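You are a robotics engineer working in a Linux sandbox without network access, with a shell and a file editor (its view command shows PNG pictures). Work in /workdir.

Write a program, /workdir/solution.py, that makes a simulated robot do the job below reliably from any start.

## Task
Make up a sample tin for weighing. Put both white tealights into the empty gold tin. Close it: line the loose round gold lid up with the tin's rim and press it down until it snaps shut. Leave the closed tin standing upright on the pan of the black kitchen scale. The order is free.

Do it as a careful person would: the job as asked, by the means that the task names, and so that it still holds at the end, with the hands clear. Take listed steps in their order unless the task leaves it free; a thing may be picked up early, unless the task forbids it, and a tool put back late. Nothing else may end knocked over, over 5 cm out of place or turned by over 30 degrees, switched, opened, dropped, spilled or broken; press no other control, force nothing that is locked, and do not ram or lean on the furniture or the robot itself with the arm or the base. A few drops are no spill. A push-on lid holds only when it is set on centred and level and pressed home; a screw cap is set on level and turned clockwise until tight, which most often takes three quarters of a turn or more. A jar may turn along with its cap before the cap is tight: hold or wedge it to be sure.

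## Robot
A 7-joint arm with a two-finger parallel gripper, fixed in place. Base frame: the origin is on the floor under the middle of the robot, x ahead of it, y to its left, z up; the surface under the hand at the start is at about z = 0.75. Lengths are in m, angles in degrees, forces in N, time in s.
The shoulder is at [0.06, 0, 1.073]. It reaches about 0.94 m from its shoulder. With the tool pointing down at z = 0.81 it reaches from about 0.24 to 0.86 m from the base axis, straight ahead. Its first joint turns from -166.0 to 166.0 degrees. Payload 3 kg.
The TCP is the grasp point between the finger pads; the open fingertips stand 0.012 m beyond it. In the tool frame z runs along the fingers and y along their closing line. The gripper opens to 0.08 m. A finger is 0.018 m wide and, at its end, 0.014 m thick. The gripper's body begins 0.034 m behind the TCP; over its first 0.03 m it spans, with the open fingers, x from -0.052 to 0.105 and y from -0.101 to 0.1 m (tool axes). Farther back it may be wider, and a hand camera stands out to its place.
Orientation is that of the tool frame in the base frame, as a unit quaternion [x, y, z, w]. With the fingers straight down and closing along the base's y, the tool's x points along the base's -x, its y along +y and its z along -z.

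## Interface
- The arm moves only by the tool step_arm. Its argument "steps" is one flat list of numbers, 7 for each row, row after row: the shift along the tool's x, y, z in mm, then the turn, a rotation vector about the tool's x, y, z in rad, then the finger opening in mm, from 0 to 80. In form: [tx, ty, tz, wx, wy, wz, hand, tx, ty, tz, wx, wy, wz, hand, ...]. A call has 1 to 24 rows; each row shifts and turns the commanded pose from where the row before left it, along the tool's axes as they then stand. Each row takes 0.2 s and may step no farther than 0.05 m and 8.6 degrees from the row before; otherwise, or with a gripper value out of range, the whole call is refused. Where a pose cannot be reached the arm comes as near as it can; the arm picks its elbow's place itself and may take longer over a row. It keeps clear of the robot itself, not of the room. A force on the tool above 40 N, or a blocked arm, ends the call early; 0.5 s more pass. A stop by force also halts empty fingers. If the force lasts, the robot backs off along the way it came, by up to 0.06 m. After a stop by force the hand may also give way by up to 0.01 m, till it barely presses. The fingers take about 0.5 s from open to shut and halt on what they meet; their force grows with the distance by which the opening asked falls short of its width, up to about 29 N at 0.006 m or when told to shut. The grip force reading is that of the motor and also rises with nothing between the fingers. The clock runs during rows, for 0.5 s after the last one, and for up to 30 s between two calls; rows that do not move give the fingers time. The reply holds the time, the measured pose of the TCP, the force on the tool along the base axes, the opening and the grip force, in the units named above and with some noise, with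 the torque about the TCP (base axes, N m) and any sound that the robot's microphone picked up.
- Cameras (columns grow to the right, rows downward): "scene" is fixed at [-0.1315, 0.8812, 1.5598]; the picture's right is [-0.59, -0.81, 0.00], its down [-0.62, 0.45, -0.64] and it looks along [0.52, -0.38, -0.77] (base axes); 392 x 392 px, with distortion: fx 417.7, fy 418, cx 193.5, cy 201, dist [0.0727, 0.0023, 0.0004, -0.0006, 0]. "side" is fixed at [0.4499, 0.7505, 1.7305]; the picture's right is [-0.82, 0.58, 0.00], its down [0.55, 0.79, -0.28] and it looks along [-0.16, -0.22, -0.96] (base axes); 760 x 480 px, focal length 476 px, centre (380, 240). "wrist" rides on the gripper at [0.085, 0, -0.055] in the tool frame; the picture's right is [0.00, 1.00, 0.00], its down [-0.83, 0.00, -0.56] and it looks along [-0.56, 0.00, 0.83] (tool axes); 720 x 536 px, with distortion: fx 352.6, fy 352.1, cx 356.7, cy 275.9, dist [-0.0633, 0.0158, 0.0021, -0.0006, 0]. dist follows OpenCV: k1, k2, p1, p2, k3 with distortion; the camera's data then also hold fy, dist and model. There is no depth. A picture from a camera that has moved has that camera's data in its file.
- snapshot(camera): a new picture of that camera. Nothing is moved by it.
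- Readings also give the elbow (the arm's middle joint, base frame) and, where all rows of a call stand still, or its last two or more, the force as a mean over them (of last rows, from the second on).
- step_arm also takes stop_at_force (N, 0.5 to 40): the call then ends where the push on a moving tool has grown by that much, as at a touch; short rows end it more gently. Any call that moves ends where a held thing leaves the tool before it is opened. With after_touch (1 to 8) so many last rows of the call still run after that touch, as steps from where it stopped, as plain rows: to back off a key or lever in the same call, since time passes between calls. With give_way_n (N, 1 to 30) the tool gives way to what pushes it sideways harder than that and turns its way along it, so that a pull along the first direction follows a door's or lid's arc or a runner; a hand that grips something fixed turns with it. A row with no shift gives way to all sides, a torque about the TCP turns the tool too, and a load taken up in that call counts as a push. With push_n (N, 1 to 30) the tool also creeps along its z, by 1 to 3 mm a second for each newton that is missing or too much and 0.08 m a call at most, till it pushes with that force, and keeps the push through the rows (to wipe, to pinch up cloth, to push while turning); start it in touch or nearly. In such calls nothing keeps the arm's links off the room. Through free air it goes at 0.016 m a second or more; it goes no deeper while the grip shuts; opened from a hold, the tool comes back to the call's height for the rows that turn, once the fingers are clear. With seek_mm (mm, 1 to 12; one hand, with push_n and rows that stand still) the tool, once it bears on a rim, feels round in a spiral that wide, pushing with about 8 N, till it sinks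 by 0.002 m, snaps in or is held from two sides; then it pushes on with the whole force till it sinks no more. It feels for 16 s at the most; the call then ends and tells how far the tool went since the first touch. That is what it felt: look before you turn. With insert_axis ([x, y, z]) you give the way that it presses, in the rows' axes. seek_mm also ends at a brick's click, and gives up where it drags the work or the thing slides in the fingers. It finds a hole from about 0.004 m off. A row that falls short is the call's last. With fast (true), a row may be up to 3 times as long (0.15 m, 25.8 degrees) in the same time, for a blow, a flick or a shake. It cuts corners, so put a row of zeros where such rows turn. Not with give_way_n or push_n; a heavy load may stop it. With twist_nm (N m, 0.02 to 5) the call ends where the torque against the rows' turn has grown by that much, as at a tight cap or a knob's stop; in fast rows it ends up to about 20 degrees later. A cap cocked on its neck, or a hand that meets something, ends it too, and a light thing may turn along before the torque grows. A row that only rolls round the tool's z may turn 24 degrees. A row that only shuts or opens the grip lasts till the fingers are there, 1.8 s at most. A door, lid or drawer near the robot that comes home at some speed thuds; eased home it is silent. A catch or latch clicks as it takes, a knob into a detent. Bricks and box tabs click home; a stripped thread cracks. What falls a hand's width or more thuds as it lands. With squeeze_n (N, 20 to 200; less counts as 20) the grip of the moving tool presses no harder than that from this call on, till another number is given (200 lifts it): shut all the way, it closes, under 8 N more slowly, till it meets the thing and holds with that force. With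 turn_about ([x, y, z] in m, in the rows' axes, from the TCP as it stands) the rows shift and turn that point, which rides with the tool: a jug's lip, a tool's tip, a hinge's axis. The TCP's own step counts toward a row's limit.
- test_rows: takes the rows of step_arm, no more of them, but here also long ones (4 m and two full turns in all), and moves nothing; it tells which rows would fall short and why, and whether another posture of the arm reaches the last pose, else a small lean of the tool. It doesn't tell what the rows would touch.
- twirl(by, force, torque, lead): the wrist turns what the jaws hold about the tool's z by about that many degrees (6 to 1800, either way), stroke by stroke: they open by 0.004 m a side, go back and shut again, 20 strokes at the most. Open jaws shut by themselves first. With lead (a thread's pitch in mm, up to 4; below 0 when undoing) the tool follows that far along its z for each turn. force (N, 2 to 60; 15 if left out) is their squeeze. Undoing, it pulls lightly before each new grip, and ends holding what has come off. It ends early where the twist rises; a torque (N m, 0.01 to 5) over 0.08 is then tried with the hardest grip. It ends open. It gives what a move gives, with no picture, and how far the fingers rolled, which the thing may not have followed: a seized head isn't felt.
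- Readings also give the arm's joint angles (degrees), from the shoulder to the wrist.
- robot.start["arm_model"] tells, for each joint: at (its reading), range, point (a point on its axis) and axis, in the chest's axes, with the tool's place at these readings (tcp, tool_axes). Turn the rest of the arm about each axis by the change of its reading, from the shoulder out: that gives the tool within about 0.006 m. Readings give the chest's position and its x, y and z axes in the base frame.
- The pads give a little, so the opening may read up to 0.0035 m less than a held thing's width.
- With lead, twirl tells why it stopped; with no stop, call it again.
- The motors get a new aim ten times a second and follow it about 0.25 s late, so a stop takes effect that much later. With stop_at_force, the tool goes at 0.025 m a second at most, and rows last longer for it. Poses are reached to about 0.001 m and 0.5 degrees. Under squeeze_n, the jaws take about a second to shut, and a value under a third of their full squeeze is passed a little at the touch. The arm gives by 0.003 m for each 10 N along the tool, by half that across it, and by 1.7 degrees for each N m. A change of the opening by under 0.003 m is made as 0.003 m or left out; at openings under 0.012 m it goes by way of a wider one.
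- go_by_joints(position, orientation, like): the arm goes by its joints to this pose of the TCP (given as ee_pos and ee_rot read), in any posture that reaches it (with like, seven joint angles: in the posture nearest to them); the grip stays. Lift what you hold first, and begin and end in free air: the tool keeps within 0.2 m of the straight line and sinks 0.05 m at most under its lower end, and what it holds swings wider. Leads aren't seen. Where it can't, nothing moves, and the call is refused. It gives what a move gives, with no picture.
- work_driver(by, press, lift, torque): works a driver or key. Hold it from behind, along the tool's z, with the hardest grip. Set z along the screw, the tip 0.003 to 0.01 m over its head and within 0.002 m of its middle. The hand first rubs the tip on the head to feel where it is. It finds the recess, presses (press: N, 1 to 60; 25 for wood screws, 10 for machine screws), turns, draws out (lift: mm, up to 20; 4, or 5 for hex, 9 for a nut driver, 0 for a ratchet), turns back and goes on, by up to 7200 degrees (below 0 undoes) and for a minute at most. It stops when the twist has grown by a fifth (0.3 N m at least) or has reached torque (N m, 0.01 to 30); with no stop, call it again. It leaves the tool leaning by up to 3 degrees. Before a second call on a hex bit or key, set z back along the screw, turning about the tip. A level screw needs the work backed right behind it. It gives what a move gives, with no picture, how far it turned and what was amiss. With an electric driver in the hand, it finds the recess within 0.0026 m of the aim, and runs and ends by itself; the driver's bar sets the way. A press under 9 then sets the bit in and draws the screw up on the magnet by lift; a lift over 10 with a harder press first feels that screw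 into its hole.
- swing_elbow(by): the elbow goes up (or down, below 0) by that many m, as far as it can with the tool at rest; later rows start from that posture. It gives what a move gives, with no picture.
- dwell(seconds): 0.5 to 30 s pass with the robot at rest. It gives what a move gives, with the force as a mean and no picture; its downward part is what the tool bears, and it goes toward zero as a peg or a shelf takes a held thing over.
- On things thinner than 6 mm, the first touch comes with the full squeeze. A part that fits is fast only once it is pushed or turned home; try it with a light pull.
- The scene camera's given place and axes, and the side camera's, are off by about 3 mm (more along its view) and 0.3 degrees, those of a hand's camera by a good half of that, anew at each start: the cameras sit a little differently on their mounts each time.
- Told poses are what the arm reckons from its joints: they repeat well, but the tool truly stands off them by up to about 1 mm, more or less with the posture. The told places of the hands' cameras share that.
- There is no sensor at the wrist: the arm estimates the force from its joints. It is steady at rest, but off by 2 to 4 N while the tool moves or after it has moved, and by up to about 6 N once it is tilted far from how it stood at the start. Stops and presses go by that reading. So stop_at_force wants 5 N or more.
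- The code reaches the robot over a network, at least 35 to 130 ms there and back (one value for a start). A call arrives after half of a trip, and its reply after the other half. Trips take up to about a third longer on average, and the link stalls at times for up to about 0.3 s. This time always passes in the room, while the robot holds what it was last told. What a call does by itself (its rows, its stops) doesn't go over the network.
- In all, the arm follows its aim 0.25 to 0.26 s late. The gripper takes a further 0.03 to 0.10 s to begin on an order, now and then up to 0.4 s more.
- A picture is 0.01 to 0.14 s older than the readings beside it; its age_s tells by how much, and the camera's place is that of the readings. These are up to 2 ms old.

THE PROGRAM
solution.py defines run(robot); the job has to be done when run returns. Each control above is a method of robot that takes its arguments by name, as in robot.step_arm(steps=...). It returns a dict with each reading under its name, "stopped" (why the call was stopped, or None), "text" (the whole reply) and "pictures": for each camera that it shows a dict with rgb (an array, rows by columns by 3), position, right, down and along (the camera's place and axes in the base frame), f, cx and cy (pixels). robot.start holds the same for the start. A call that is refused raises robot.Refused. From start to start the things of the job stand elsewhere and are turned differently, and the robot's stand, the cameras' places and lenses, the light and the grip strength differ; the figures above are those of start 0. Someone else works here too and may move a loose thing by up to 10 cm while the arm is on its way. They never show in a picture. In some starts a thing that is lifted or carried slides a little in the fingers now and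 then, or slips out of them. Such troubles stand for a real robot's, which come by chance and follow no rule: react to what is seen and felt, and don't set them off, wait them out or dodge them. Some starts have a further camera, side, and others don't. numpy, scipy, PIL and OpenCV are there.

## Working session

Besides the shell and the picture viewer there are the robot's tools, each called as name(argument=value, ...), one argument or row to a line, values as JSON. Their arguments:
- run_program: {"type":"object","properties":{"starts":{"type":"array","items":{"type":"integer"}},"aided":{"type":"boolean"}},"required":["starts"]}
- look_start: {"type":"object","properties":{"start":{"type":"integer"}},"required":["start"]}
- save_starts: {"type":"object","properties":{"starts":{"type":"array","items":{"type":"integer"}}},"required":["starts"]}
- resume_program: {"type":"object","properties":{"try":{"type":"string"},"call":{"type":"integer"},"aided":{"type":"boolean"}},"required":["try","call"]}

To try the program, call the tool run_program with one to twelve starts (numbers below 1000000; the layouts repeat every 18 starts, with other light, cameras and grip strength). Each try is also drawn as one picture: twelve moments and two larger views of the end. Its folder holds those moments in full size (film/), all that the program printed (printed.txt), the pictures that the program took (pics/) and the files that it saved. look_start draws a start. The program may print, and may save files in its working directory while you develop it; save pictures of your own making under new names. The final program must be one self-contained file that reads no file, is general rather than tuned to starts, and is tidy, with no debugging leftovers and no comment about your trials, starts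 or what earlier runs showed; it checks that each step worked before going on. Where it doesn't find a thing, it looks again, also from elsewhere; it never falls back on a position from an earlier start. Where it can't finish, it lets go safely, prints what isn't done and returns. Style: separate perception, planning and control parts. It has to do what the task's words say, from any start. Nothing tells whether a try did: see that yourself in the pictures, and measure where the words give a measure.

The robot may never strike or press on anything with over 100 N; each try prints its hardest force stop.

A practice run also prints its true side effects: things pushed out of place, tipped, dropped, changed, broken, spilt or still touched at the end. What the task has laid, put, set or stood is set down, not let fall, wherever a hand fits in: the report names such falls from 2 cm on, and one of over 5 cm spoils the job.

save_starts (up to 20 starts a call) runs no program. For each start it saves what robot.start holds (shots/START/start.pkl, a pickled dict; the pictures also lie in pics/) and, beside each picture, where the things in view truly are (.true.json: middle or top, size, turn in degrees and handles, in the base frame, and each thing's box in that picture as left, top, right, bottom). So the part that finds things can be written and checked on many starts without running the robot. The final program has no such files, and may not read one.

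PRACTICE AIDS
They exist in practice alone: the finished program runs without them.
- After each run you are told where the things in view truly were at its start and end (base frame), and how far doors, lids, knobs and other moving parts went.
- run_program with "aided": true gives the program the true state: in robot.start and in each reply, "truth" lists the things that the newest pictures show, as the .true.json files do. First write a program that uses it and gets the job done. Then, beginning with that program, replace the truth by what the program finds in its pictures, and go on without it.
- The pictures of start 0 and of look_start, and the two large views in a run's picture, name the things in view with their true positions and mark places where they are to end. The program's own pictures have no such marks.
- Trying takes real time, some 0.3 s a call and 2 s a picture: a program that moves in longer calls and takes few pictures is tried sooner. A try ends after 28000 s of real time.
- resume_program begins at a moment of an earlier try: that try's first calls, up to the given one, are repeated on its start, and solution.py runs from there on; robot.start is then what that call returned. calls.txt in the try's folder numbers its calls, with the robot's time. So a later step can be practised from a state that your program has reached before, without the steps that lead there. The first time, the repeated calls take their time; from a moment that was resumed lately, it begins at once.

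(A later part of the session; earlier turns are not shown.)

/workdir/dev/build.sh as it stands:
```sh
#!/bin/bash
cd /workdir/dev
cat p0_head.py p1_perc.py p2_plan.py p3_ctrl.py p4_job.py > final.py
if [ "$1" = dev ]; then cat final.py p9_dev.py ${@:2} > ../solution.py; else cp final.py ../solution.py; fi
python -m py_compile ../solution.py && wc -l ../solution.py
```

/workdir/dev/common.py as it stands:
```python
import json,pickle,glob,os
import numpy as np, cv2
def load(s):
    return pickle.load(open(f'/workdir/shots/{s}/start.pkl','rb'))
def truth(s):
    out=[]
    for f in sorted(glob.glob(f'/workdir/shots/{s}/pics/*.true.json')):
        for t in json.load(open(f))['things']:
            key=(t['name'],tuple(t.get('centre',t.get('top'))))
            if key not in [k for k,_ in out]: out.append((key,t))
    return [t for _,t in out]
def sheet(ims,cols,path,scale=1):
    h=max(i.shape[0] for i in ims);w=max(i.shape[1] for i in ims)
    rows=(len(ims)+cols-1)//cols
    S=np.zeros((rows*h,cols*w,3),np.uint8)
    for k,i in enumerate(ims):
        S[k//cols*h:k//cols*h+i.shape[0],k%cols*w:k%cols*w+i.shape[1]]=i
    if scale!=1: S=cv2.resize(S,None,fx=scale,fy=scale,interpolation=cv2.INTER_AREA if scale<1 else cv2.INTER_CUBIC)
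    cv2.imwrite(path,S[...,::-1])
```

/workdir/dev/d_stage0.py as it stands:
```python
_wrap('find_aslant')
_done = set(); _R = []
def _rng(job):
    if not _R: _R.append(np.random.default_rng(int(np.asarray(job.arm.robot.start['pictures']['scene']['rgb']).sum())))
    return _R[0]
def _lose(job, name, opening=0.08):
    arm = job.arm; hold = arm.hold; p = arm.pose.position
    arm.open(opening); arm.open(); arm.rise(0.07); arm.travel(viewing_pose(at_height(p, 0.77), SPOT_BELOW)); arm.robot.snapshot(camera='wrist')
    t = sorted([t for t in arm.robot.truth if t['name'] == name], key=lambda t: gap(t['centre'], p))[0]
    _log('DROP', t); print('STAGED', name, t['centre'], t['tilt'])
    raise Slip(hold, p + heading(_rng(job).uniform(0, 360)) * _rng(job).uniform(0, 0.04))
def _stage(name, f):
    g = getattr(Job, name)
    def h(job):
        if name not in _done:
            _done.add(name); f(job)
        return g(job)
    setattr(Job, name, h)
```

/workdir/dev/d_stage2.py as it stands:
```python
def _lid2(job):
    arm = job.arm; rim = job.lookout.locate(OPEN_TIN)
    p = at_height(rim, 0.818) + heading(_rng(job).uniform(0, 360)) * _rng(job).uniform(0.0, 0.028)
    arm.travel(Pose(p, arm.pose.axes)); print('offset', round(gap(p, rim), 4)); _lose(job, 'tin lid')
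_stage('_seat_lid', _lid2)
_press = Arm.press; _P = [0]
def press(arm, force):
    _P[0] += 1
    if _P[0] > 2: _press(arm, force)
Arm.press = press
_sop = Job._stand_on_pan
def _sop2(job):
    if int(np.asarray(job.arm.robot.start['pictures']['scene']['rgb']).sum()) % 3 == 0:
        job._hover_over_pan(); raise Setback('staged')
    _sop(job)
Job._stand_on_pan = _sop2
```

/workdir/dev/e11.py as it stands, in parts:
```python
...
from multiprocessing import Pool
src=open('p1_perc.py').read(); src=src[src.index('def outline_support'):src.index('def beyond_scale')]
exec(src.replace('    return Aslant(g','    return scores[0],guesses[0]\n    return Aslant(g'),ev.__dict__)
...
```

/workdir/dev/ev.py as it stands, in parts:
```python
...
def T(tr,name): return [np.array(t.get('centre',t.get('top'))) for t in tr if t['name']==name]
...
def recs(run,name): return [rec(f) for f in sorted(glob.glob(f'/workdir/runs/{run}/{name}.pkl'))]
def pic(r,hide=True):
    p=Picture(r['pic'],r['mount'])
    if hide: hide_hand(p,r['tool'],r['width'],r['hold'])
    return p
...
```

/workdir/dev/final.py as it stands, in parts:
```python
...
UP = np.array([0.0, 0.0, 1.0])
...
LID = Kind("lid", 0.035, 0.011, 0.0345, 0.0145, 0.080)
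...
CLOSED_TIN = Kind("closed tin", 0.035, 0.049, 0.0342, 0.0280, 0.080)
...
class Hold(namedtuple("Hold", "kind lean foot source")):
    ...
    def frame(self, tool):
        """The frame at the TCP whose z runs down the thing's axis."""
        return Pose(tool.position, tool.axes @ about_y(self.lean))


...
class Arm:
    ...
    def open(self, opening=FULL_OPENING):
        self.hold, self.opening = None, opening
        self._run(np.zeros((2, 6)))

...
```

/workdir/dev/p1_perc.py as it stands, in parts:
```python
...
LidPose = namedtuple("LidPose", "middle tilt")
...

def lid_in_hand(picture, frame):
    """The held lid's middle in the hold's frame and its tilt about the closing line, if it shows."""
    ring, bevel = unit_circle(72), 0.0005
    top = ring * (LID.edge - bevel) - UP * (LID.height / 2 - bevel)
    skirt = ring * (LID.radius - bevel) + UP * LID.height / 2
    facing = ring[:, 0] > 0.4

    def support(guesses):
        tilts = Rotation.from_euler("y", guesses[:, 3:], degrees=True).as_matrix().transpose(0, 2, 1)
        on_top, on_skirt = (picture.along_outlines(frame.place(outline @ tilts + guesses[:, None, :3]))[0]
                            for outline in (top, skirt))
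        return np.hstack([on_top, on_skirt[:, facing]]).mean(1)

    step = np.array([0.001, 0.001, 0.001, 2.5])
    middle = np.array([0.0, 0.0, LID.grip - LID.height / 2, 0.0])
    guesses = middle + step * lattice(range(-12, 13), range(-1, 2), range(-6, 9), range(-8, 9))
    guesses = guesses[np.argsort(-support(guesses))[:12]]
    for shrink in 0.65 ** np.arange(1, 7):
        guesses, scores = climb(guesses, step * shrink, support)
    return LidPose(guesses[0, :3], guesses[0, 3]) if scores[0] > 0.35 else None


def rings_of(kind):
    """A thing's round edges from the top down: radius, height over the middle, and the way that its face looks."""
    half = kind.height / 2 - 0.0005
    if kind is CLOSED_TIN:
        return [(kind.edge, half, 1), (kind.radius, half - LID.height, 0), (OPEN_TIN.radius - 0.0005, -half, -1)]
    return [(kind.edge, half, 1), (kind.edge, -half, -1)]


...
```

```bash
cd /workdir/dev && cat > e10.py <<'E'
from ev import *
import ev,sys
from multiprocessing import Pool
src=open('p1_perc.py').read(); src=src[src.index('def lid_in_hand'):src.index('def rings_of')]
rs={r['tag'].split('/')[0]:r for r in recs('01[45789]_*','*opentin')+recs('02*','*opentin') if r['hold'] and r['hold'].kind is LID and T(r['truth'],'tin lid') and r['width']>0.06}
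rs=list(rs.values())
def one(v):
    s=src
    for a,b in v: assert a in s; s=s.replace(a,b)
    exec(s.replace('    return LidPose(g','    return LidPose(guesses[0,:3],guesses[0,3]),scores[0]\n    return LidPose(g'),ev.__dict__); E=[]
    for r in rs:
        L,sc=ev.lid_in_hand(pic(r,False),r['tool']); tl=(T(r['truth'],'tin lid')[0]-r['pos'])@r['axes']; E.append(np.r_[(L.middle-tl)*1000,L.tilt,sc])
    return f'{v} {np.mean(E,0)} {np.std(E,0)} min {np.min(E,0)} max {np.max(E,0)} {len(E)}'
V=[[],[('0.65 ** np.arange(1, 7)','0.8 ** np.arange(1, 12)')],[('LID.radius - bevel','LID.radius - 0.00025')],[('LID.radius - bevel','LID.radius')]]
with Pool(2) as p: print('\n'.join(p.map(one,V)))
E
time OMP_NUM_THREADS=1 python e10.py
```

```text
[] [ 0.18  0.16 -0.21  0.21  0.64] [0.8  0.74 0.57 1.21 0.04] min [-1.23 -1.43 -1.32 -1.64  0.45] max [1.84 1.52 0.75 6.81 0.69] 39
[('0.65 ** np.arange(1, 7)', '0.8 ** np.arange(1, 12)')] [ 0.17  0.15 -0.22  0.22  0.64] [0.79 0.75 0.58 1.19 0.04] min [-1.29 -1.45 -1.39 -1.57  0.45] max [1.68 1.48 0.75 6.73 0.69] 39
[('LID.radius - bevel', 'LID.radius - 0.00025')] [-0.14  0.14 -0.11  0.26  0.65] [0.79 0.76 0.56 1.15 0.05] min [-1.64 -1.46 -1.48 -1.5   0.45] max [1.29 1.52 0.96 6.56 0.7 ] 39
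[('LID.radius - bevel', 'LID.radius')] [-0.48  0.15  0.03  0.27  0.64] [0.77 0.79 0.49 1.11 0.05] min [-1.94 -1.39 -0.9  -1.35  0.46] max [0.98 1.87 1.   6.44 0.7 ] 39
real	0m58.364s
user	1m41.389s
sys	0m6.660s
```

```bash
cd /workdir/dev && cat > e12.py <<'E'
from ev import *
for r in recs('0[12]*','*'):
    h=r['hold']
    if not h: continue
    name={'tealight':'tealight','lid':'tin lid','closed tin':'candle tin'}[h.kind.name]
    ts=[t for t in r['truth'] if t['name']==name and np.linalg.norm(t['centre']-r['pos'])<0.03]
    if not ts: continue
    t=min(ts,key=lambda t:np.linalg.norm(t['centre']-r['pos'])); loc=(t['centre']-r['pos'])@h.frame(r['tool']).axes-UP*(h.kind.grip-(0.023 if h.kind is CLOSED_TIN else h.kind.height/2))
    if t['tilt']>2 or np.abs(loc).max()>0.003: print(r['tag'],name,t['tilt'],loc*1000,round(h.lean,1))
E
python e12.py; sed -i 's/uniform(0.0, 0.028)/uniform(0.0, 0.015)/; /^_press = /,$d' d_stage2.py; ./build.sh dev d_stage0.py d_stage2.py
```

```text
012_start10/014_lower_into_tin tealight 0 [-0.03 -0.24  3.3 ] 0
012_start12/017_visit-opentin tealight 0 [ 0.33 -0.99  5.7 ] 0
012_start8/025_hover_over_pan candle tin 0 [3.09 0.14 1.  ] 0
012_start9/014_lower_into_tin tealight 0 [-0.31 -0.5   3.8 ] 0
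012_start9/019_lower_into_tin tealight 0 [ 0.38 -0.43  3.  ] 0
013_start13/010_lower_into_tin tealight 0 [-3.15  0.62 -0.49] 0
013_start15/016_visit-opentin tealight 0 [-3.21  0.52  0.29] 0
013_start15/017_lower_into_tin tealight 0 [-3.25 -0.25 -1.  ] 0
014_start22/009_visit-opentin tealight 0 [ 0.09 -0.8   6.1 ] 0
014_start22/010_lower_into_tin tealight 0 [-0.09  0.23  5.2 ] 0
014_start27/024_hover_over_pan candle tin 0 [0.77 0.23 3.9 ] 0
014_start27/025_hover_over_pan candle tin 0 [ 0.43 -0.36  4.5 ] 0
015_start35/017_visit-opentin tealight 0 [ 1.14 -0.74  3.6 ] 0
015_start35/018_lower_into_tin tealight 0 [ 1.01 -0.68  3.1 ] 0
015_start35/036_hover_over_pan candle tin 0 [-4.06 -0.31 -0.6 ] 20
015_start35/037_hover_over_pan candle tin 0 [-3.87 -0.21 -0.18] 20
016_start37/011_visit-opentin tealight 180 [-1.   -0.82 -0.2 ] 0
016_start38/008_visit-opentin tealight 0 [0.73 0.27 6.2 ] 0
016_start38/011_visit-opentin tealight 180 [ 0.14 -0.3  -0.1 ] 0
016_start38/018_visit-opentin tin lid 0 [0.49 0.56 3.4 ] 0
016_start39/011_visit-opentin tealight 179 [-0.17  0.28 -0.7 ] 0
016_start39/021_pick_up-lid tin lid 180 [-0.21 -0.49 -0.9 ] 0
016_start39/022_visit-opentin tin lid 179 [-1.88 -0.24 -0.81] 0
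016_start40/011_visit-opentin tealight 180 [-3.64  1.27 -1.22] 0
016_start40/014_visit-opentin tealight 179 [-1.59  0.43 -0.41] 0
016_start41/011_visit-opentin tealight 180 [-2.37 -0.15 -1.  ] 0
016_start42/011_visit-opentin tealight 179 [-1.56  0.05 -0.31] 0
017_start44/023_visit-opentin tealight 0 [-0.24 -0.7   4.9 ] 0
017_start44/024_lower_into_tin tealight 0 [-0.9  -0.55  7.91] 0
017_start46/020_visit-opentin tealight 179 [-1.48  0.68 -0.3 ] 0
017_start46/021_lower_into_tin tealight 179 [-1.93  0.53 -0.2 ] 0
018_start46/026_visit-opentin tealight 180 [-1.33  1.11 -0.4 ] 0
018_start46/027_lower_into_tin tealight 180 [-0.62  0.42 -0.6 ] 0
019_start50/020_visit-opentin tealight 180 [-1.84  0.27  0.01] 0
019_start50/021_lower_into_tin tealight 180 [-2.51  0.12  0.3 ] 0
019_start51/020_visit-opentin tealight 180 [-0.79 -0.23 -0.9 ] 0
019_start51/021_lower_into_tin tealight 180 [-0.62  0.16 -1.2 ] 0
019_start53/019_visit-opentin tealight 180 [-0.45 -0.04 -0.4 ] 0
019_start53/020_lower_into_tin tealight 180 [ 0.09 -0.89 -0.5 ] 0
020_start54/032_locate_scale candle tin 7 [-2.05  0.26 -0.12] 20
020_start54/033_locate_scale candle tin 16 [-2.41  0.32  0.54] 20
020_start58/015_visit-opentin tealight 0 [-2.2   0.04  8.09] 0
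020_start58/016_lower_into_tin tealight 0 [-1.14 -0.21  8.5 ] 0
020_start59/015_visit-opentin tealight 0 [-3.03  0.41 -0.02] 0
020_start59/025_visit-opentin tin lid 7 [-1.43 -0.11 -0.5 ] -0.5
021_start61/026_visit-opentin tin lid 180 [ 0.21 -0.17 -0.2 ] 0
021_start61/027_visit-opentin tin lid 179 [ 0.71  0.17 -0.1 ] -0.2
021_start61/030_visit-opentin tin lid 179 [ 0.98  0.05 -1.6 ] 0
021_start61/031_visit-opentin tin lid 179 [ 0.3   0.32 -1.4 ] -0.3
021_start61/034_visit-opentin tin lid 180 [ 1.1   0.59 -0.4 ] 0
021_start61/035_visit-opentin tin lid 179 [ 0.19  0.52 -0.6 ] 0.9
021_start61/038_visit-opentin tin lid 180 [ 0.49  0.19 -0.6 ] 0
021_start61/039_visit-opentin tin lid 180 [-0.68  0.23 -0.9 ] 0.6
021_start61/042_visit-opentin tin lid 180 [-0.68 -0.15 -1.4 ] 0
021_start61/043_visit-opentin tin lid 179 [-1.24 -1.24 -1.39] 0.5
021_start61/046_visit-opentin tin lid 179 [0.25 0.58 0.3 ] 0
021_start61/047_visit-opentin tin lid 179 [ 0.17 -0.43  0.8 ] 0.8
021_start61/050_visit-opentin tin lid 180 [0.92 0.09 0.8 ] 0
021_start61/051_visit-opentin tin lid 179 [-0.21 -0.67  0.8 ] 0.5
021_start61/054_visit-opentin tin lid 179 [-0.52  0.77 -0.3 ] 0
021_start61/055_visit-opentin tin lid 179 [-0.56 -0.01  0.5 ] 0.4
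021_start64/011_visit-opentin tealight 0 [0.66 0.07 3.7 ] 0
021_start64/012_lower_into_tin tealight 0 [ 0.38 -0.36  3.3 ] 0
1244 ../solution.py
```

run_program(
  starts=[66,67,68,69],
  aided=true,
)

```text
start 66: the program ran to its end; ended at 176 s after 137 calls; force stops 0; side effects: none; picture: runs/022_start66/film.png
truly, at the start (base frame, m): tealight middle [0.27, 0.42, 0.758], turned 0.0 degrees; candle tin middle [0.13, 0.45, 0.773], turned 0.0 degrees; tealight middle [0.03, 0.57, 0.758], turned 0.0 degrees; kitchen scale pan top [0.25, 0.688, 0.768], turned 0.0 degrees; kitchen scale tare button middle [0.305, 0.584, 0.769], slid to -0.0 (shut 0.0, open 0.002)
truly, at the end (base frame, m): tealight middle [0.249, 0.689, 0.797], turned -23.0 degrees; candle tin middle [0.249, 0.691, 0.791], turned -6.0 degrees; tealight middle [0.246, 0.689, 0.78], turned -41.0 degrees; kitchen scale pan top [0.25, 0.688, 0.768], turned 0.0 degrees; tin lid middle [0.249, 0.691, 0.812], turned 95.0 degrees; kitchen scale middle [0.25, 0.67, 0.759], turned 0.0 degrees; kitchen scale tare button middle [0.305, 0.584, 0.769], slid to -0.0 (shut 0.0, open 0.002); stirring stick middle [0.103, 0.81, 0.829], turned 0.0 degrees; stirrer pot middle [0.08, 0.81, 0.79], turned 0.0 degrees; wax pellet tub middle [0.18, 0.93, 0.803], turned 0.0 degrees; fragrance bottle cap middle [-0.026, 0.849, 0.805], turned 14.0 degrees; dial middle [0.35, 0.95, 0.798], turned to 0.0 degrees (shut 0.0, open 355.0); fragrance bottle middle [-0.026, 0.849, 0.779], turned 14.0 degrees; melter power switch middle [0.574, 0.757, 0.81], turned to 90.0 degrees (shut 0.0, open 90.0); kitchen timer middle [0.35, 0.95, 0.767], turned 0.0 degrees; wax tap middle [0.638, 0.735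, 0.964], turned to 0.0 degrees (shut 0.0, open 90.0)
truly, parts that move: kitchen scale tare button slides from 0 (shut) to 2 (open) mm: -0 at the start, -0 to -0 on the way, -0 at the end; dial turns from 0 (shut) to 355 (open) degrees: 0 at the start, 0 to 0 on the way, 0 at the end; melter power switch turns from 0 (shut) to 90 (open) degrees: 90 at the start, 90 to 90 on the way, 90 at the end; wax tap turns from 0 (shut) to 90 (open) degrees: 0 at the start, 0 to 0 on the way, 0 at the end; melter thermostat turns from 0 (shut) to 135 (open) degrees: 45 at the start, 45 to 45 on the way, 45 at the end
Trying again: the tealight is no longer where it was.
offset 0.0079
STAGED tin lid [0.126, 0.458, 0.799] 13
Trying again: the lid slipped out of the fingers.
Done: the closed tin stands on the scale with both tealights in it.

start 67: the program ran to its end; ended at 180 s after 127 calls; force stops 1, the hardest at 40 N; side effects: none; picture: runs/022_start67/film.png
truly, at the start (base frame, m): tealight middle [0.37, -0.32, 0.758], turned -90.0 degrees; candle tin middle [0.4, -0.18, 0.773], turned -90.0 degrees; tealight middle [0.52, -0.08, 0.758], turned -90.0 degrees; kitchen scale pan top [0.638, -0.3, 0.768], turned -90.0 degrees; short candle wick middle [0.58, 0.195, 0.756], turned 6.0 degrees; short candle wick middle [0.58, 0.22, 0.756], turned 3.0 degrees; short candle wick middle [0.58, 0.245, 0.756], turned 0.0 degrees; wooden wick holder middle [0.59, 0.135, 0.751], turned -2.0 degrees; wooden wick holder middle [0.59, 0.105, 0.751], turned 5.0 degrees; tin lid middle [0.4, -0.05, 0.755], turned -90.0 degrees; wooden gift tag middle [0.71, 0.245, 0.751], turned -87.0 degrees; fragrance bottle cap middle [0.775, 0.1, 0.805],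 turned -100.0 degrees; tealight glass middle [0.453, 0.51, 0.764], turned -90.0 degrees; fragrance bottle middle [0.775, 0.1, 0.779], turned -100.0 degrees; fragrance bottle cap middle [0.781, 0.038, 0.805], turned -88.0 degrees; fragrance bottle middle [0.781, 0.038, 0.779], turned -88.0 degrees
truly, at the end (base frame, m): tealight middle [0.642, -0.303, 0.78], turned -163.0 degrees; candle tin middle [0.64, -0.3, 0.791], turned -90.0 degrees; tealight middle [0.647, -0.303, 0.797], turned -79.0 degrees; kitchen scale pan top [0.638, -0.3, 0.768], turned -90.0 degrees; tin lid middle [0.64, -0.3, 0.812], turned 72.0 degrees; kitchen scale middle [0.62, -0.3, 0.759], turned -90.0 degrees; kitchen scale tare button middle [0.534, -0.355, 0.769], slid to -0.0 (shut 0.0, open 0.002); stirring stick middle [0.76, -0.153, 0.829], turned -90.0 degrees; stirrer pot middle [0.76, -0.13, 0.79], turned -90.0 degrees; wax pellet tub middle [0.88, -0.23, 0.803], turned -90.0 degrees; fragrance bottle cap middle [0.799, -0.024, 0.805], turned -76.0 degrees; fragrance bottle middle [0.799, -0.024, 0.779], turned -76.0 degrees; dial middle [0.9, -0.4, 0.798], turned to 0.0 degrees (shut 0.0, open 355.0); kitchen timer middle [0.9, -0.4, 0.767], turned -90.0 degrees; melter power switch middle [0.707, -0.624, 0.81], turned to 90.0 degrees (shut 0.0, open 90.0); fragrance bottle cap middle [0.781, 0.038, 0.805], turned -88.0 degrees
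truly, parts that move: kitchen scale tare button slides from 0 (shut) to 2 (open) mm: -0 at the start, -0 to -0 on the way, -0 at the end; dial turns from 0 (shut) to 355 (open) degrees: 0 at the start, 0 to 0 on the way, 0 at the end; melter power switch turns from 0 (shut) to 90 (open) degrees: 90 at the start, 90 to 90 on the way, 90 at the end
offset 0.0063
STAGED tin lid [0.396, -0.173, 0.799] 13
Trying again: the lid slipped out of the fingers.
Done: the closed tin stands on the scale with both tealights in it.

start 68: the program ran to its end; ended at 170 s after 127 calls; force stops 0; side effects: none; picture: runs/022_start68/film.png
truly, at the start (base frame, m): tealight middle [0.27, 0.42, 0.758], turned 0.0 degrees; candle tin middle [0.13, 0.45, 0.773], turned 0.0 degrees; tealight middle [0.03, 0.57, 0.758], turned 0.0 degrees; kitchen scale pan top [0.25, 0.688, 0.768], turned 0.0 degrees; kitchen scale tare button middle [0.305, 0.584, 0.769], slid to -0.0 (shut 0.0, open 0.002)
truly, at the end (base frame, m): tealight middle [0.248, 0.699, 0.797], turned -51.0 degrees; candle tin middle [0.251, 0.689, 0.791], turned -8.0 degrees; tealight middle [0.248, 0.694, 0.78], turned -50.0 degrees; kitchen scale pan top [0.25, 0.688, 0.768], turned 0.0 degrees; tin lid middle [0.251, 0.689, 0.812], turned 6.0 degrees; kitchen scale tare button middle [0.305, 0.584, 0.769], slid to -0.0 (shut 0.0, open 0.002); kitchen scale middle [0.25, 0.67, 0.759], turned 0.0 degrees; stirring stick middle [0.103, 0.81, 0.829], turned 0.0 degrees; stirrer pot middle [0.08, 0.81, 0.79], turned 0.0 degrees; wax pellet tub middle [0.18, 0.93, 0.803], turned 0.0 degrees; fragrance bottle cap middle [-0.026, 0.849, 0.805], turned 14.0 degrees; dial middle [0.35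, 0.95, 0.798], turned to 0.0 degrees (shut 0.0, open 355.0); fragrance bottle middle [-0.026, 0.849, 0.779], turned 14.0 degrees; melter power switch middle [0.574, 0.757, 0.81], turned to 90.0 degrees (shut 0.0, open 90.0); kitchen timer middle [0.35, 0.95, 0.767], turned 0.0 degrees; fragrance bottle cap middle [-0.088, 0.831, 0.805], turned 2.0 degrees
truly, parts that move: kitchen scale tare button slides from 0 (shut) to 2 (open) mm: -0 at the start, -0 to -0 on the way, -0 at the end; melter power switch turns from 0 (shut) to 90 (open) degrees: 90 at the start, 90 to 90 on the way, 90 at the end; wax tap turns from 0 (shut) to 90 (open) degrees: 0 at the start, 0 to 0 on the way, 0 at the end; dial turns from 0 (shut) to 355 (open) degrees: 0 at the start, 0 to 0 on the way, 0 at the end
offset 0.0016
STAGED tin lid [0.127, 0.448, 0.799] 9
Trying again: the lid slipped out of the fingers.
Done: the closed tin stands on the scale with both tealights in it.

start 69: the program ran to its end; ended at 165 s after 121 calls; force stops 1, the hardest at 40 N; side effects: none; picture: runs/022_start69/film.png
truly, at the start (base frame, m): tealight middle [0.37, -0.22, 0.758], turned -90.0 degrees; candle tin middle [0.4, -0.08, 0.773], turned -90.0 degrees; tealight middle [0.52, 0.02, 0.758], turned -90.0 degrees; kitchen scale pan top [0.638, -0.2, 0.768], turned -90.0 degrees; tin lid middle [0.4, 0.05, 0.755], turned -90.0 degrees; kitchen scale middle [0.62, -0.2, 0.759], turned -90.0 degrees; kitchen scale tare button middle [0.534, -0.255, 0.769], slid to -0.0 (shut 0.0, open 0.002); stirring stick middle [0.76, -0.053, 0.829], turned -90.0 degrees; stirrer pot middle [0.76, -0.03, 0.79], turned -90.0 degrees; fragrance bottle cap middle [0.799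, 0.076, 0.805], turned -76.0 degrees; wooden wick holder middle [0.59, 0.205, 0.751], turned 5.0 degrees; fragrance bottle cap middle [0.781, 0.138, 0.805], turned -88.0 degrees; fragrance bottle middle [0.799, 0.076, 0.779], turned -76.0 degrees; wooden wick holder middle [0.59, 0.235, 0.751], turned -2.0 degrees; fragrance bottle middle [0.781, 0.138, 0.779], turned -88.0 degrees; fragrance bottle cap middle [0.775, 0.2, 0.805], turned -100.0 degrees
truly, at the end (base frame, m): tealight middle [0.641, -0.205, 0.797], turned -152.0 degrees; candle tin middle [0.642, -0.201, 0.791], turned -94.0 degrees; tealight middle [0.64, -0.204, 0.78], turned -140.0 degrees; kitchen scale pan top [0.638, -0.2, 0.768], turned -90.0 degrees; tin lid middle [0.642, -0.201, 0.812], turned 80.0 degrees; kitchen scale middle [0.62, -0.2, 0.759], turned -90.0 degrees; kitchen scale tare button middle [0.534, -0.255, 0.769], slid to -0.0 (shut 0.0, open 0.002); stirring stick middle [0.76, -0.053, 0.829], turned -90.0 degrees; stirrer pot middle [0.76, -0.03, 0.79], turned -90.0 degrees; wax pellet tub middle [0.88, -0.13, 0.803], turned -90.0 degrees; fragrance bottle cap middle [0.799, 0.076, 0.805], turned -76.0 degrees; dial middle [0.9, -0.3, 0.798], turned to 0.0 degrees (shut 0.0, open 355.0); fragrance bottle middle [0.799, 0.076, 0.779], turned -76.0 degrees; melter power switch middle [0.707, -0.524, 0.81], turned to 90.0 degrees (shut 0.0, open 90.0); kitchen timer middle [0.9, -0.3, 0.767], turned -90.0 degrees; fragrance bottle cap middle [0.781, 0.138, 0.805], turned -88.0 degrees
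truly, parts that move: kitchen scale tare button slides from 0 (shut) to 2 (open) mm: -0 at the start, -0 to -0 on the way, -0 at the end; dial turns from 0 (shut) to 355 (open) degrees: 0 at the start, 0 to 0 on the way, 0 at the end; melter power switch turns from 0 (shut) to 90 (open) degrees: 90 at the start, 90 to 90 on the way, 90 at the end
offset 0.0034
STAGED tin lid [0.402, -0.083, 0.799] 10
Trying again: the lid slipped out of the fingers.
Done: the closed tin stands on the scale with both tealights in it.
```

```bash
cd /workdir; ls; ls dev; ls runs | tail -10; grep -n "passed its limit" runs/022_start67/log.txt runs/022_start69/log.txt | cut -c1-400; cat runs/022_start67/printed.txt | head -50
```

```text
__pycache__
dev
pics
runs
shots
solution.py
start0
a.png
b.png
base.py
base2.py
build.sh
c.png
circ.pkl
collect.py
common.py
d.png
d_coll.py
d_drop.py
d_fault.py
d_stage.py
d_stage0.py
d_stage2.py
e1.py
e10.py
e11.py
e12.py
e2.py
e3.py
e4.py
e5.py
e6.py
e7.py
e8.py
e9.py
ev.py
evalcommon.py
final.py
mounts.pkl
p0_head.py
p1_perc.py
p2_plan.py
p3_ctrl.py
p4_job.py
p9_dev.py
pr.py
subst.py
v1.py
v2.py
v3.py
v4.py
v5.py
021_start60
021_start61
021_start62
021_start63
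021_start64
021_start65
022_start66
022_start67
022_start68
022_start69
runs/022_start67/log.txt:116:123.7 feel/put_back/recover [0.3996, -0.0489, 0.7641] [0.7, 0.6, -0.6] 0.0697 stopped in row 15: the force on the tool passed its limit at 40 N (the readings are from after the stop); the commanded pose is now the measured one  
runs/022_start69/log.txt:113:114.1 feel/put_back/recover [0.4, 0.0501, 0.7635] [0.3, -0.6, -0.8] 0.0693 stopped in row 15: the force on the tool passed its limit at 40 N (the readings are from after the stop); the commanded pose is now the measured one  
offset 0.0063
STAGED tin lid [0.396, -0.173, 0.799] 13
Trying again: the lid slipped out of the fingers.
Done: the closed tin stands on the scale with both tealights in it.
```

```bash
cd /workdir/dev; cat build.sh; cat p0_head.py p2_plan.py p3_ctrl.py
```

```text
#!/bin/bash
cd /workdir/dev
cat p0_head.py p1_perc.py p2_plan.py p3_ctrl.py p4_job.py > final.py
if [ "$1" = dev ]; then cat final.py p9_dev.py ${@:2} > ../solution.py; else cp final.py ../solution.py; fi
python -m py_compile ../solution.py && wc -l ../solution.py
"""Make up a sample tin: two tealights in, the lid snapped on, the tin stood on the scale.

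Lengths are in metres and angles in degrees, in the robot's base frame unless said otherwise.
"""
import copy
from collections import namedtuple

import cv2
import numpy as np
from scipy import ndimage, optimize, signal
from scipy.spatial.transform import Rotation

# ----------------------------------------------------------------------------
# Measures and geometry
# ----------------------------------------------------------------------------

TABLE_Z = 0.75
UP = np.array([0.0, 0.0, 1.0])

# A round thing. `edge` is the radius of the circle that its top shows in a picture, `grip` the
# height of the TCP over its foot when it is held, `opening` that of the fingers on the way to it.
Kind = namedtuple("Kind", "name radius height edge grip opening")
TEALIGHT = Kind("tealight", 0.019, 0.017, 0.0186, 0.0200, 0.056)
LID = Kind("lid", 0.035, 0.011, 0.0345, 0.0145, 0.080)
OPEN_TIN = Kind("open tin", 0.033, 0.046, 0.0315, 0.0280, 0.080)
CLOSED_TIN = Kind("closed tin", 0.035, 0.049, 0.0342, 0.0280, 0.080)
TIN_FLOOR = 0.004
LID_OVERLAP = 0.007

SCALE_HALF = np.array([0.110, 0.085])
SCALE_CORNER = 0.02
SCALE_HEIGHT = 0.018
PAN_Z = TABLE_Z + SCALE_HEIGHT
PAN_SHIFT = 0.018
DISPLAY_SHIFT = 0.072

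SHOULDER = np.array([0.06, 0.0])
REACH = (0.20, 0.92)
FINGERTIP = 0.012
FULL_OPENING = 0.08


class Setback(Exception):
    """A step did not work and may be tried again."""


class Missing(Setback):
    """A thing was found nowhere."""


class Slip(Setback):
    """A held thing left the fingers."""

    def __init__(self, hold, place):
        super().__init__(f"the {hold.kind.name} slipped out of the fingers")
        self.hold, self.place = hold, place


class Pose(namedtuple("Pose", "position axes")):
    """A frame: its origin, and its axes as the columns of a matrix."""

    def place(self, points):
        """Base-frame places of points given in this frame."""
        return self.position + np.asarray(points) @ self.axes.T

    def yaw(self):
        """The way that the hand's camera faces."""
        return float(np.degrees(np.arctan2(-self.axes[0, 1], self.axes[1, 1])))

    def raised(self, height):
        return Pose(self.position + UP * height, self.axes)


class Hold(namedtuple("Hold", "kind lean foot source")):
    """A thing in the hand.

    `lean` is the tool's lean at which it is level, `foot` the middle of its underside in the
    hold's frame, and `source` the place where it stood.
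    """

    def frame(self, tool):
        """The frame at the TCP whose z runs down the thing's axis."""
        return Pose(tool.position, tool.axes @ about_y(self.lean))


def about_y(angle):
    return Rotation.from_euler("y", angle, degrees=True).as_matrix()


def at_height(point, z):
    return np.array([point[0], point[1], z])


def heading(angle):
    return np.array([np.cos(np.radians(angle)), np.sin(np.radians(angle)), 0.0])


def azimuth(point):
    return float(np.degrees(np.arctan2(point[1] - SHOULDER[1], point[0] - SHOULDER[0])))


def gap(a, b):
    """Horizontal distance between two points."""
    return float(np.hypot(a[0] - b[0], a[1] - b[1]))


def unit_circle(count):
    return np.array([heading(angle) for angle in np.arange(count) * 360.0 / count])


# ----------------------------------------------------------------------------
# Planning
# ----------------------------------------------------------------------------

TRAVEL_Z = 0.83
LEANS = (0, 7, 14, 20)

# Where a thing is put in the tool frame to be looked at.
SPOT_BELOW = np.array([0.01, 0.0, 0.13])
SPOT_AHEAD = np.array([-0.04, 0.0, 0.09])
SPOT_INTO_TIN = np.array([0.038, 0.0, 0.075])
SPOT_UNDER_TEALIGHT = np.array([0.0, 0.0, 0.04])
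SPOT_BESIDE_LID = np.array([0.045, 0.065, 0.045])
SPOT_WHOLE_SCALE = np.array([-0.06, 0.0, 0.19])

# Views of one circle that pin down the camera's seat: spot, turn of the hand, lean.
MOUNT_VIEWS = (((0.01, 0.0, 0.10), 70, 0), ((-0.04, 0.0, 0.06), 0, -15), (SPOT_INTO_TIN, -70, 0))

# The lid is tipped, hooked over the far side of the rim and rolled level, which centres the tin
# under it. Per step: its far edge beyond the rim (mm), that edge over the rim (mm), its tip.
HOOK_STEPS = ((4, 10, 10), (4, -1.5, 10), (3.5, -3, 10), (2, -3.5, 10), (0.5, -3.5, 10), (-1, -3.8, 10),
              (-2.5, -4.2, 10), (-3.5, -4.5, 8.5), (-4.3, -4.5, 7), (-5, -4.5, 5.5), (-5.7, -4.5, 4),
              (-6.4, -4.5, 2.7), (-7, -4.5, 1.3), (-7.5, -4.5, 0))


def attitude(yaw, lean=0.0):
    """Tool axes with the fingers down, the camera facing `yaw` and the tips leaning that way."""
    return Rotation.from_euler("z", yaw, degrees=True).as_matrix() @ about_y(180 - lean)


def viewing_pose(target, spot, turn=0.0, lean=0.0):
    """The pose that has the target at a spot of the tool frame; far targets are seen aslant."""
    lean += np.clip(200 * (gap(target, SHOULDER) + spot[0] - 0.76), 0, 25)
    axes = attitude(azimuth(target) + turn, lean)
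    return Pose(target - axes @ spot, axes)


def loaded_viewing_pose(hold, tool, rim):
    """A low view of the tin from which the load, should it slip, lands in the tin or clear of it."""
    if hold.kind is TEALIGHT:
        return viewing_pose(rim, SPOT_UNDER_TEALIGHT, lean=hold.lean)
    poses = {(side, turn): viewing_pose(rim, SPOT_BESIDE_LID * (1, side, 1), turn, hold.lean)
             for side in (-1, 1) for turn in range(-90, 91, 15)}
    return poses[min(poses, key=lambda way: gap(poses[way].position, tool.position) + 2e-4 * abs(way[1]))]


def survey_pose(bearing):
    """A pose high over the table, and a plain elbow-up posture for it."""
    pose = Pose(at_height(SHOULDER, 1.08) + 0.42 * heading(bearing), attitude(bearing, -8))
    return pose, [bearing, -18, 0, 135, 0, 71, 0]


def survey_middle(bearing):
    """The middle of the stretch of table that a survey pose shows."""
    return at_height(SHOULDER, TABLE_Z) + 0.55 * heading(bearing)


def tucked_pose(bearing):
    """A pose and posture with the hand drawn in, so that the arm can swing round its base."""
    pose = Pose(at_height(SHOULDER, 1.22) + 0.13 * heading(bearing), attitude(bearing))
    return pose, [bearing, -65, 0, 140, 0, 100, 0]


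def carrying_pose(hold, foot, yaw, tip=0.0):
    """The tool pose that has the held thing's foot at a place, with its far side tipped down."""
    return Pose(foot - attitude(yaw, -tip) @ hold.foot, attitude(yaw, hold.lean - tip))


def hook_path(hold, rim, yaw):
    path = []
    for beyond, over, tip in HOOK_STEPS:
        far_edge = rim + heading(yaw) * (OPEN_TIN.radius + beyond / 1000) + UP * over / 1000
        foot = far_edge + attitude(yaw, -tip)[:, 0] * (LID.radius - 0.001)
        path.append(carrying_pose(hold, foot, yaw, tip))
    return path


def scale_top(scale):
    """Points all over the top of the scale."""
    grid = level_grid(scale.centre, np.linalg.norm(SCALE_HALF), 0.005, PAN_Z)
    return grid[beyond_scale(grid - scale.centre, scale.yaw) < 0.003]


def clearance(pose, opening, tops):
    """Room between the open hand and things that reach up to the given points."""
    local = (tops - pose.position) @ pose.axes
    local[:, 1] = np.abs(local[:, 1])
    boxes = (((-0.011, opening / 2, -1), (0.011, opening / 2 + 0.017, FINGERTIP)),
             ((-0.015, opening / 2, -1), (0.015, opening / 2 + 0.038, -FINGERTIP)),
             ((-0.052, 0.0, -1), (0.105, 0.101, -0.034)))
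    return min(np.linalg.norm(local - np.clip(local, low, high), axis=1).min(initial=1.0) for low, high in boxes)


def grasp_poses(kind, top, lean, tops):
    """Poses to take a thing in; those that leave room to its neighbours with the least turn come first."""
    position = top + UP * (kind.grip - kind.height)
    poses = {turn: Pose(position, attitude(azimuth(top) + turn, lean)) for turn in range(-120, 121, 15)}
    order = sorted(poses, key=lambda turn: 2e-5 * abs(turn) - min(clearance(poses[turn], kind.opening, tops), 0.015))
    return [poses[turn] for turn in order]


def righting_grasp(aslant):
    """The pose that takes a tilted thing across its level diameter, and a lean from which it settles flat."""
    turn = 0 if heading(aslant.bearing) @ heading(azimuth(aslant.middle)) > 0.6 else 180
    lean = -aslant.tilt if turn or aslant.tilt > 80 else aslant.tilt
    return Pose(aslant.middle + UP * 0.004, attitude(aslant.bearing + turn)), np.clip(lean, -52, 15)


# ----------------------------------------------------------------------------
# Control
# ----------------------------------------------------------------------------

ROWS_PER_CALL = 24
TURN_PER_ROW = np.radians(8.0)


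def legs(start, poses):
    """Pairs of poses along a way; a long turn is split, so that it goes the way that the wrist can."""
    way = [start]
    for end in poses:
        twists = [(pose.yaw() - azimuth(pose.position) + 180) % 360 - 180 for pose in (way[-1], end)]
        if np.ptp(twists) > 130:
            middle = (way[-1].position + end.position) / 2
            way.append(Pose(middle, attitude(azimuth(middle) + np.mean(twists))))
        way.append(end)
    return zip(way, way[1:])


def rows_between(start, end, stride):
    """Equal steps, each in the tool's axes as they then stand, that lead from one pose to another."""
    turn = Rotation.from_matrix(start.axes.T @ end.axes).as_rotvec()
    shift = end.position - start.position
    count = int(np.ceil(max(np.linalg.norm(shift) / stride, np.linalg.norm(turn) / TURN_PER_ROW, 1)))
    axes = [start.axes @ Rotation.from_rotvec(turn * done / count).as_matrix() for done in range(count)]
    return [np.r_[1000 * shift @ now, turn] / count for now in axes]


class Arm:
    """Checked moves of the arm and the gripper."""

    def __init__(self, robot):
        self.robot = robot
        self.opening = FULL_OPENING
        self.hold = None
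        self.heard = ""
        self._read(robot.start)

    def _read(self, reply):
        self.pose = Pose(np.array(reply["ee_pos"], float), Rotation.from_quat(reply["ee_rot"]).as_matrix())
        self.width = reply["gripper_width"]
        self.fell_short = "out of reach" in reply["text"]
        self.heard += str(reply.get("heard") or "")
        if self.hold and not self._fingers_on(self.hold.kind):
            lost, self.hold = self.hold, None
            raise Slip(lost, self.pose.position)
        return reply["stopped"]

    def _fingers_on(self, kind):
        return -0.010 < self.width - 2 * kind.radius < 0.004

    def _rows(self, poses, stride):
        return [row for start, end in legs(self.pose, poses) for row in rows_between(start, end, stride)]

    def _steps(self, rows):
        return [float(value) for row in rows for value in (*row, 1000 * self.opening)]

    def _run(self, rows, **options):
        """Send rows; gives why they were stopped, or None."""
        for first in range(0, len(rows), ROWS_PER_CALL):
            stopped = self._read(self.robot.step_arm(steps=self._steps(rows[first:first + ROWS_PER_CALL]), **options))
            if stopped:
                return stopped
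        return None

    def can_reach(self, poses):
        rows = [np.r_[1000 * (end.position - start.position) @ start.axes,
                      Rotation.from_matrix(start.axes.T @ end.axes).as_rotvec()]
                for start, end in legs(self.pose, poses)]
        return "would fall short" not in self.robot.test_rows(steps=self._steps(rows))["text"]

    def swing(self, pose, posture):
        """Go by the joints; gives whether the robot found a way."""
        try:
            stopped = self._read(self.robot.go_by_joints(
                position=pose.position.tolist(), orientation=Rotation.from_matrix(pose.axes).as_quat().tolist(),
                like=[float(angle) for angle in posture]))
        except self.robot.Refused:
            return False
        return not stopped

    def move(self, poses, tolerance=0.003):
        """Go through free air; gives how far from the last pose the tool ends."""
        for _ in range(3):
            stopped = self._run(self._rows(poses, 0.025 if self.hold else 0.035))
            if stopped:
                raise Setback(f"the arm was stopped ({stopped})")
            poses = poses[-1:]
            miss = np.linalg.norm(self.pose.position - poses[0].position)
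            if miss < tolerance or self.fell_short:
                break
        return miss

    def travel(self, goal, tolerance=0.003, height=TRAVEL_Z):
        """Go to a pose, crossing the table no lower than `height`."""
        over = [pose.raised(height - pose.position[2]) for pose in (self.pose, goal) if pose.position[2] < height]
        return self.move((over if gap(self.pose.position, goal.position) > 0.02 else []) + [goal], tolerance)

    def line_up(self, goal, height=TRAVEL_Z):
        if self.travel(goal, 0.0008, height) > 0.0025:
            raise Setback("the hand cannot get to its place")

    def rise(self, height):
        self.move([self.pose.raised(height)])

    def feel(self, poses, force):
        """Go slowly; gives whether the tool met something on the way."""
        return bool(self._run(self._rows(poses, 0.004), stop_at_force=force))

    def press(self, force):
        """Push along the fingers with this force, then ease off."""
        self._run(np.zeros((8, 6)), push_n=force)
        self._run(self._rows([self.pose.raised(0.00035 * force)], 0.003))

    def open(self, opening=FULL_OPENING):
        self.hold, self.opening = None, opening
        self._run(np.zeros((2, 6)))

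    def grip(self, hold):
        self.opening = 0.0
        self._run(np.zeros((2, 6)))
        if not self._fingers_on(hold.kind):
            self.open(hold.kind.opening)
            raise Setback(f"the fingers missed the {hold.kind.name}")
        self.hold = hold

    def load_foot(self):
        """Where the underside of the held thing is."""
        return self.hold.frame(self.pose).place(self.hold.foot)
```

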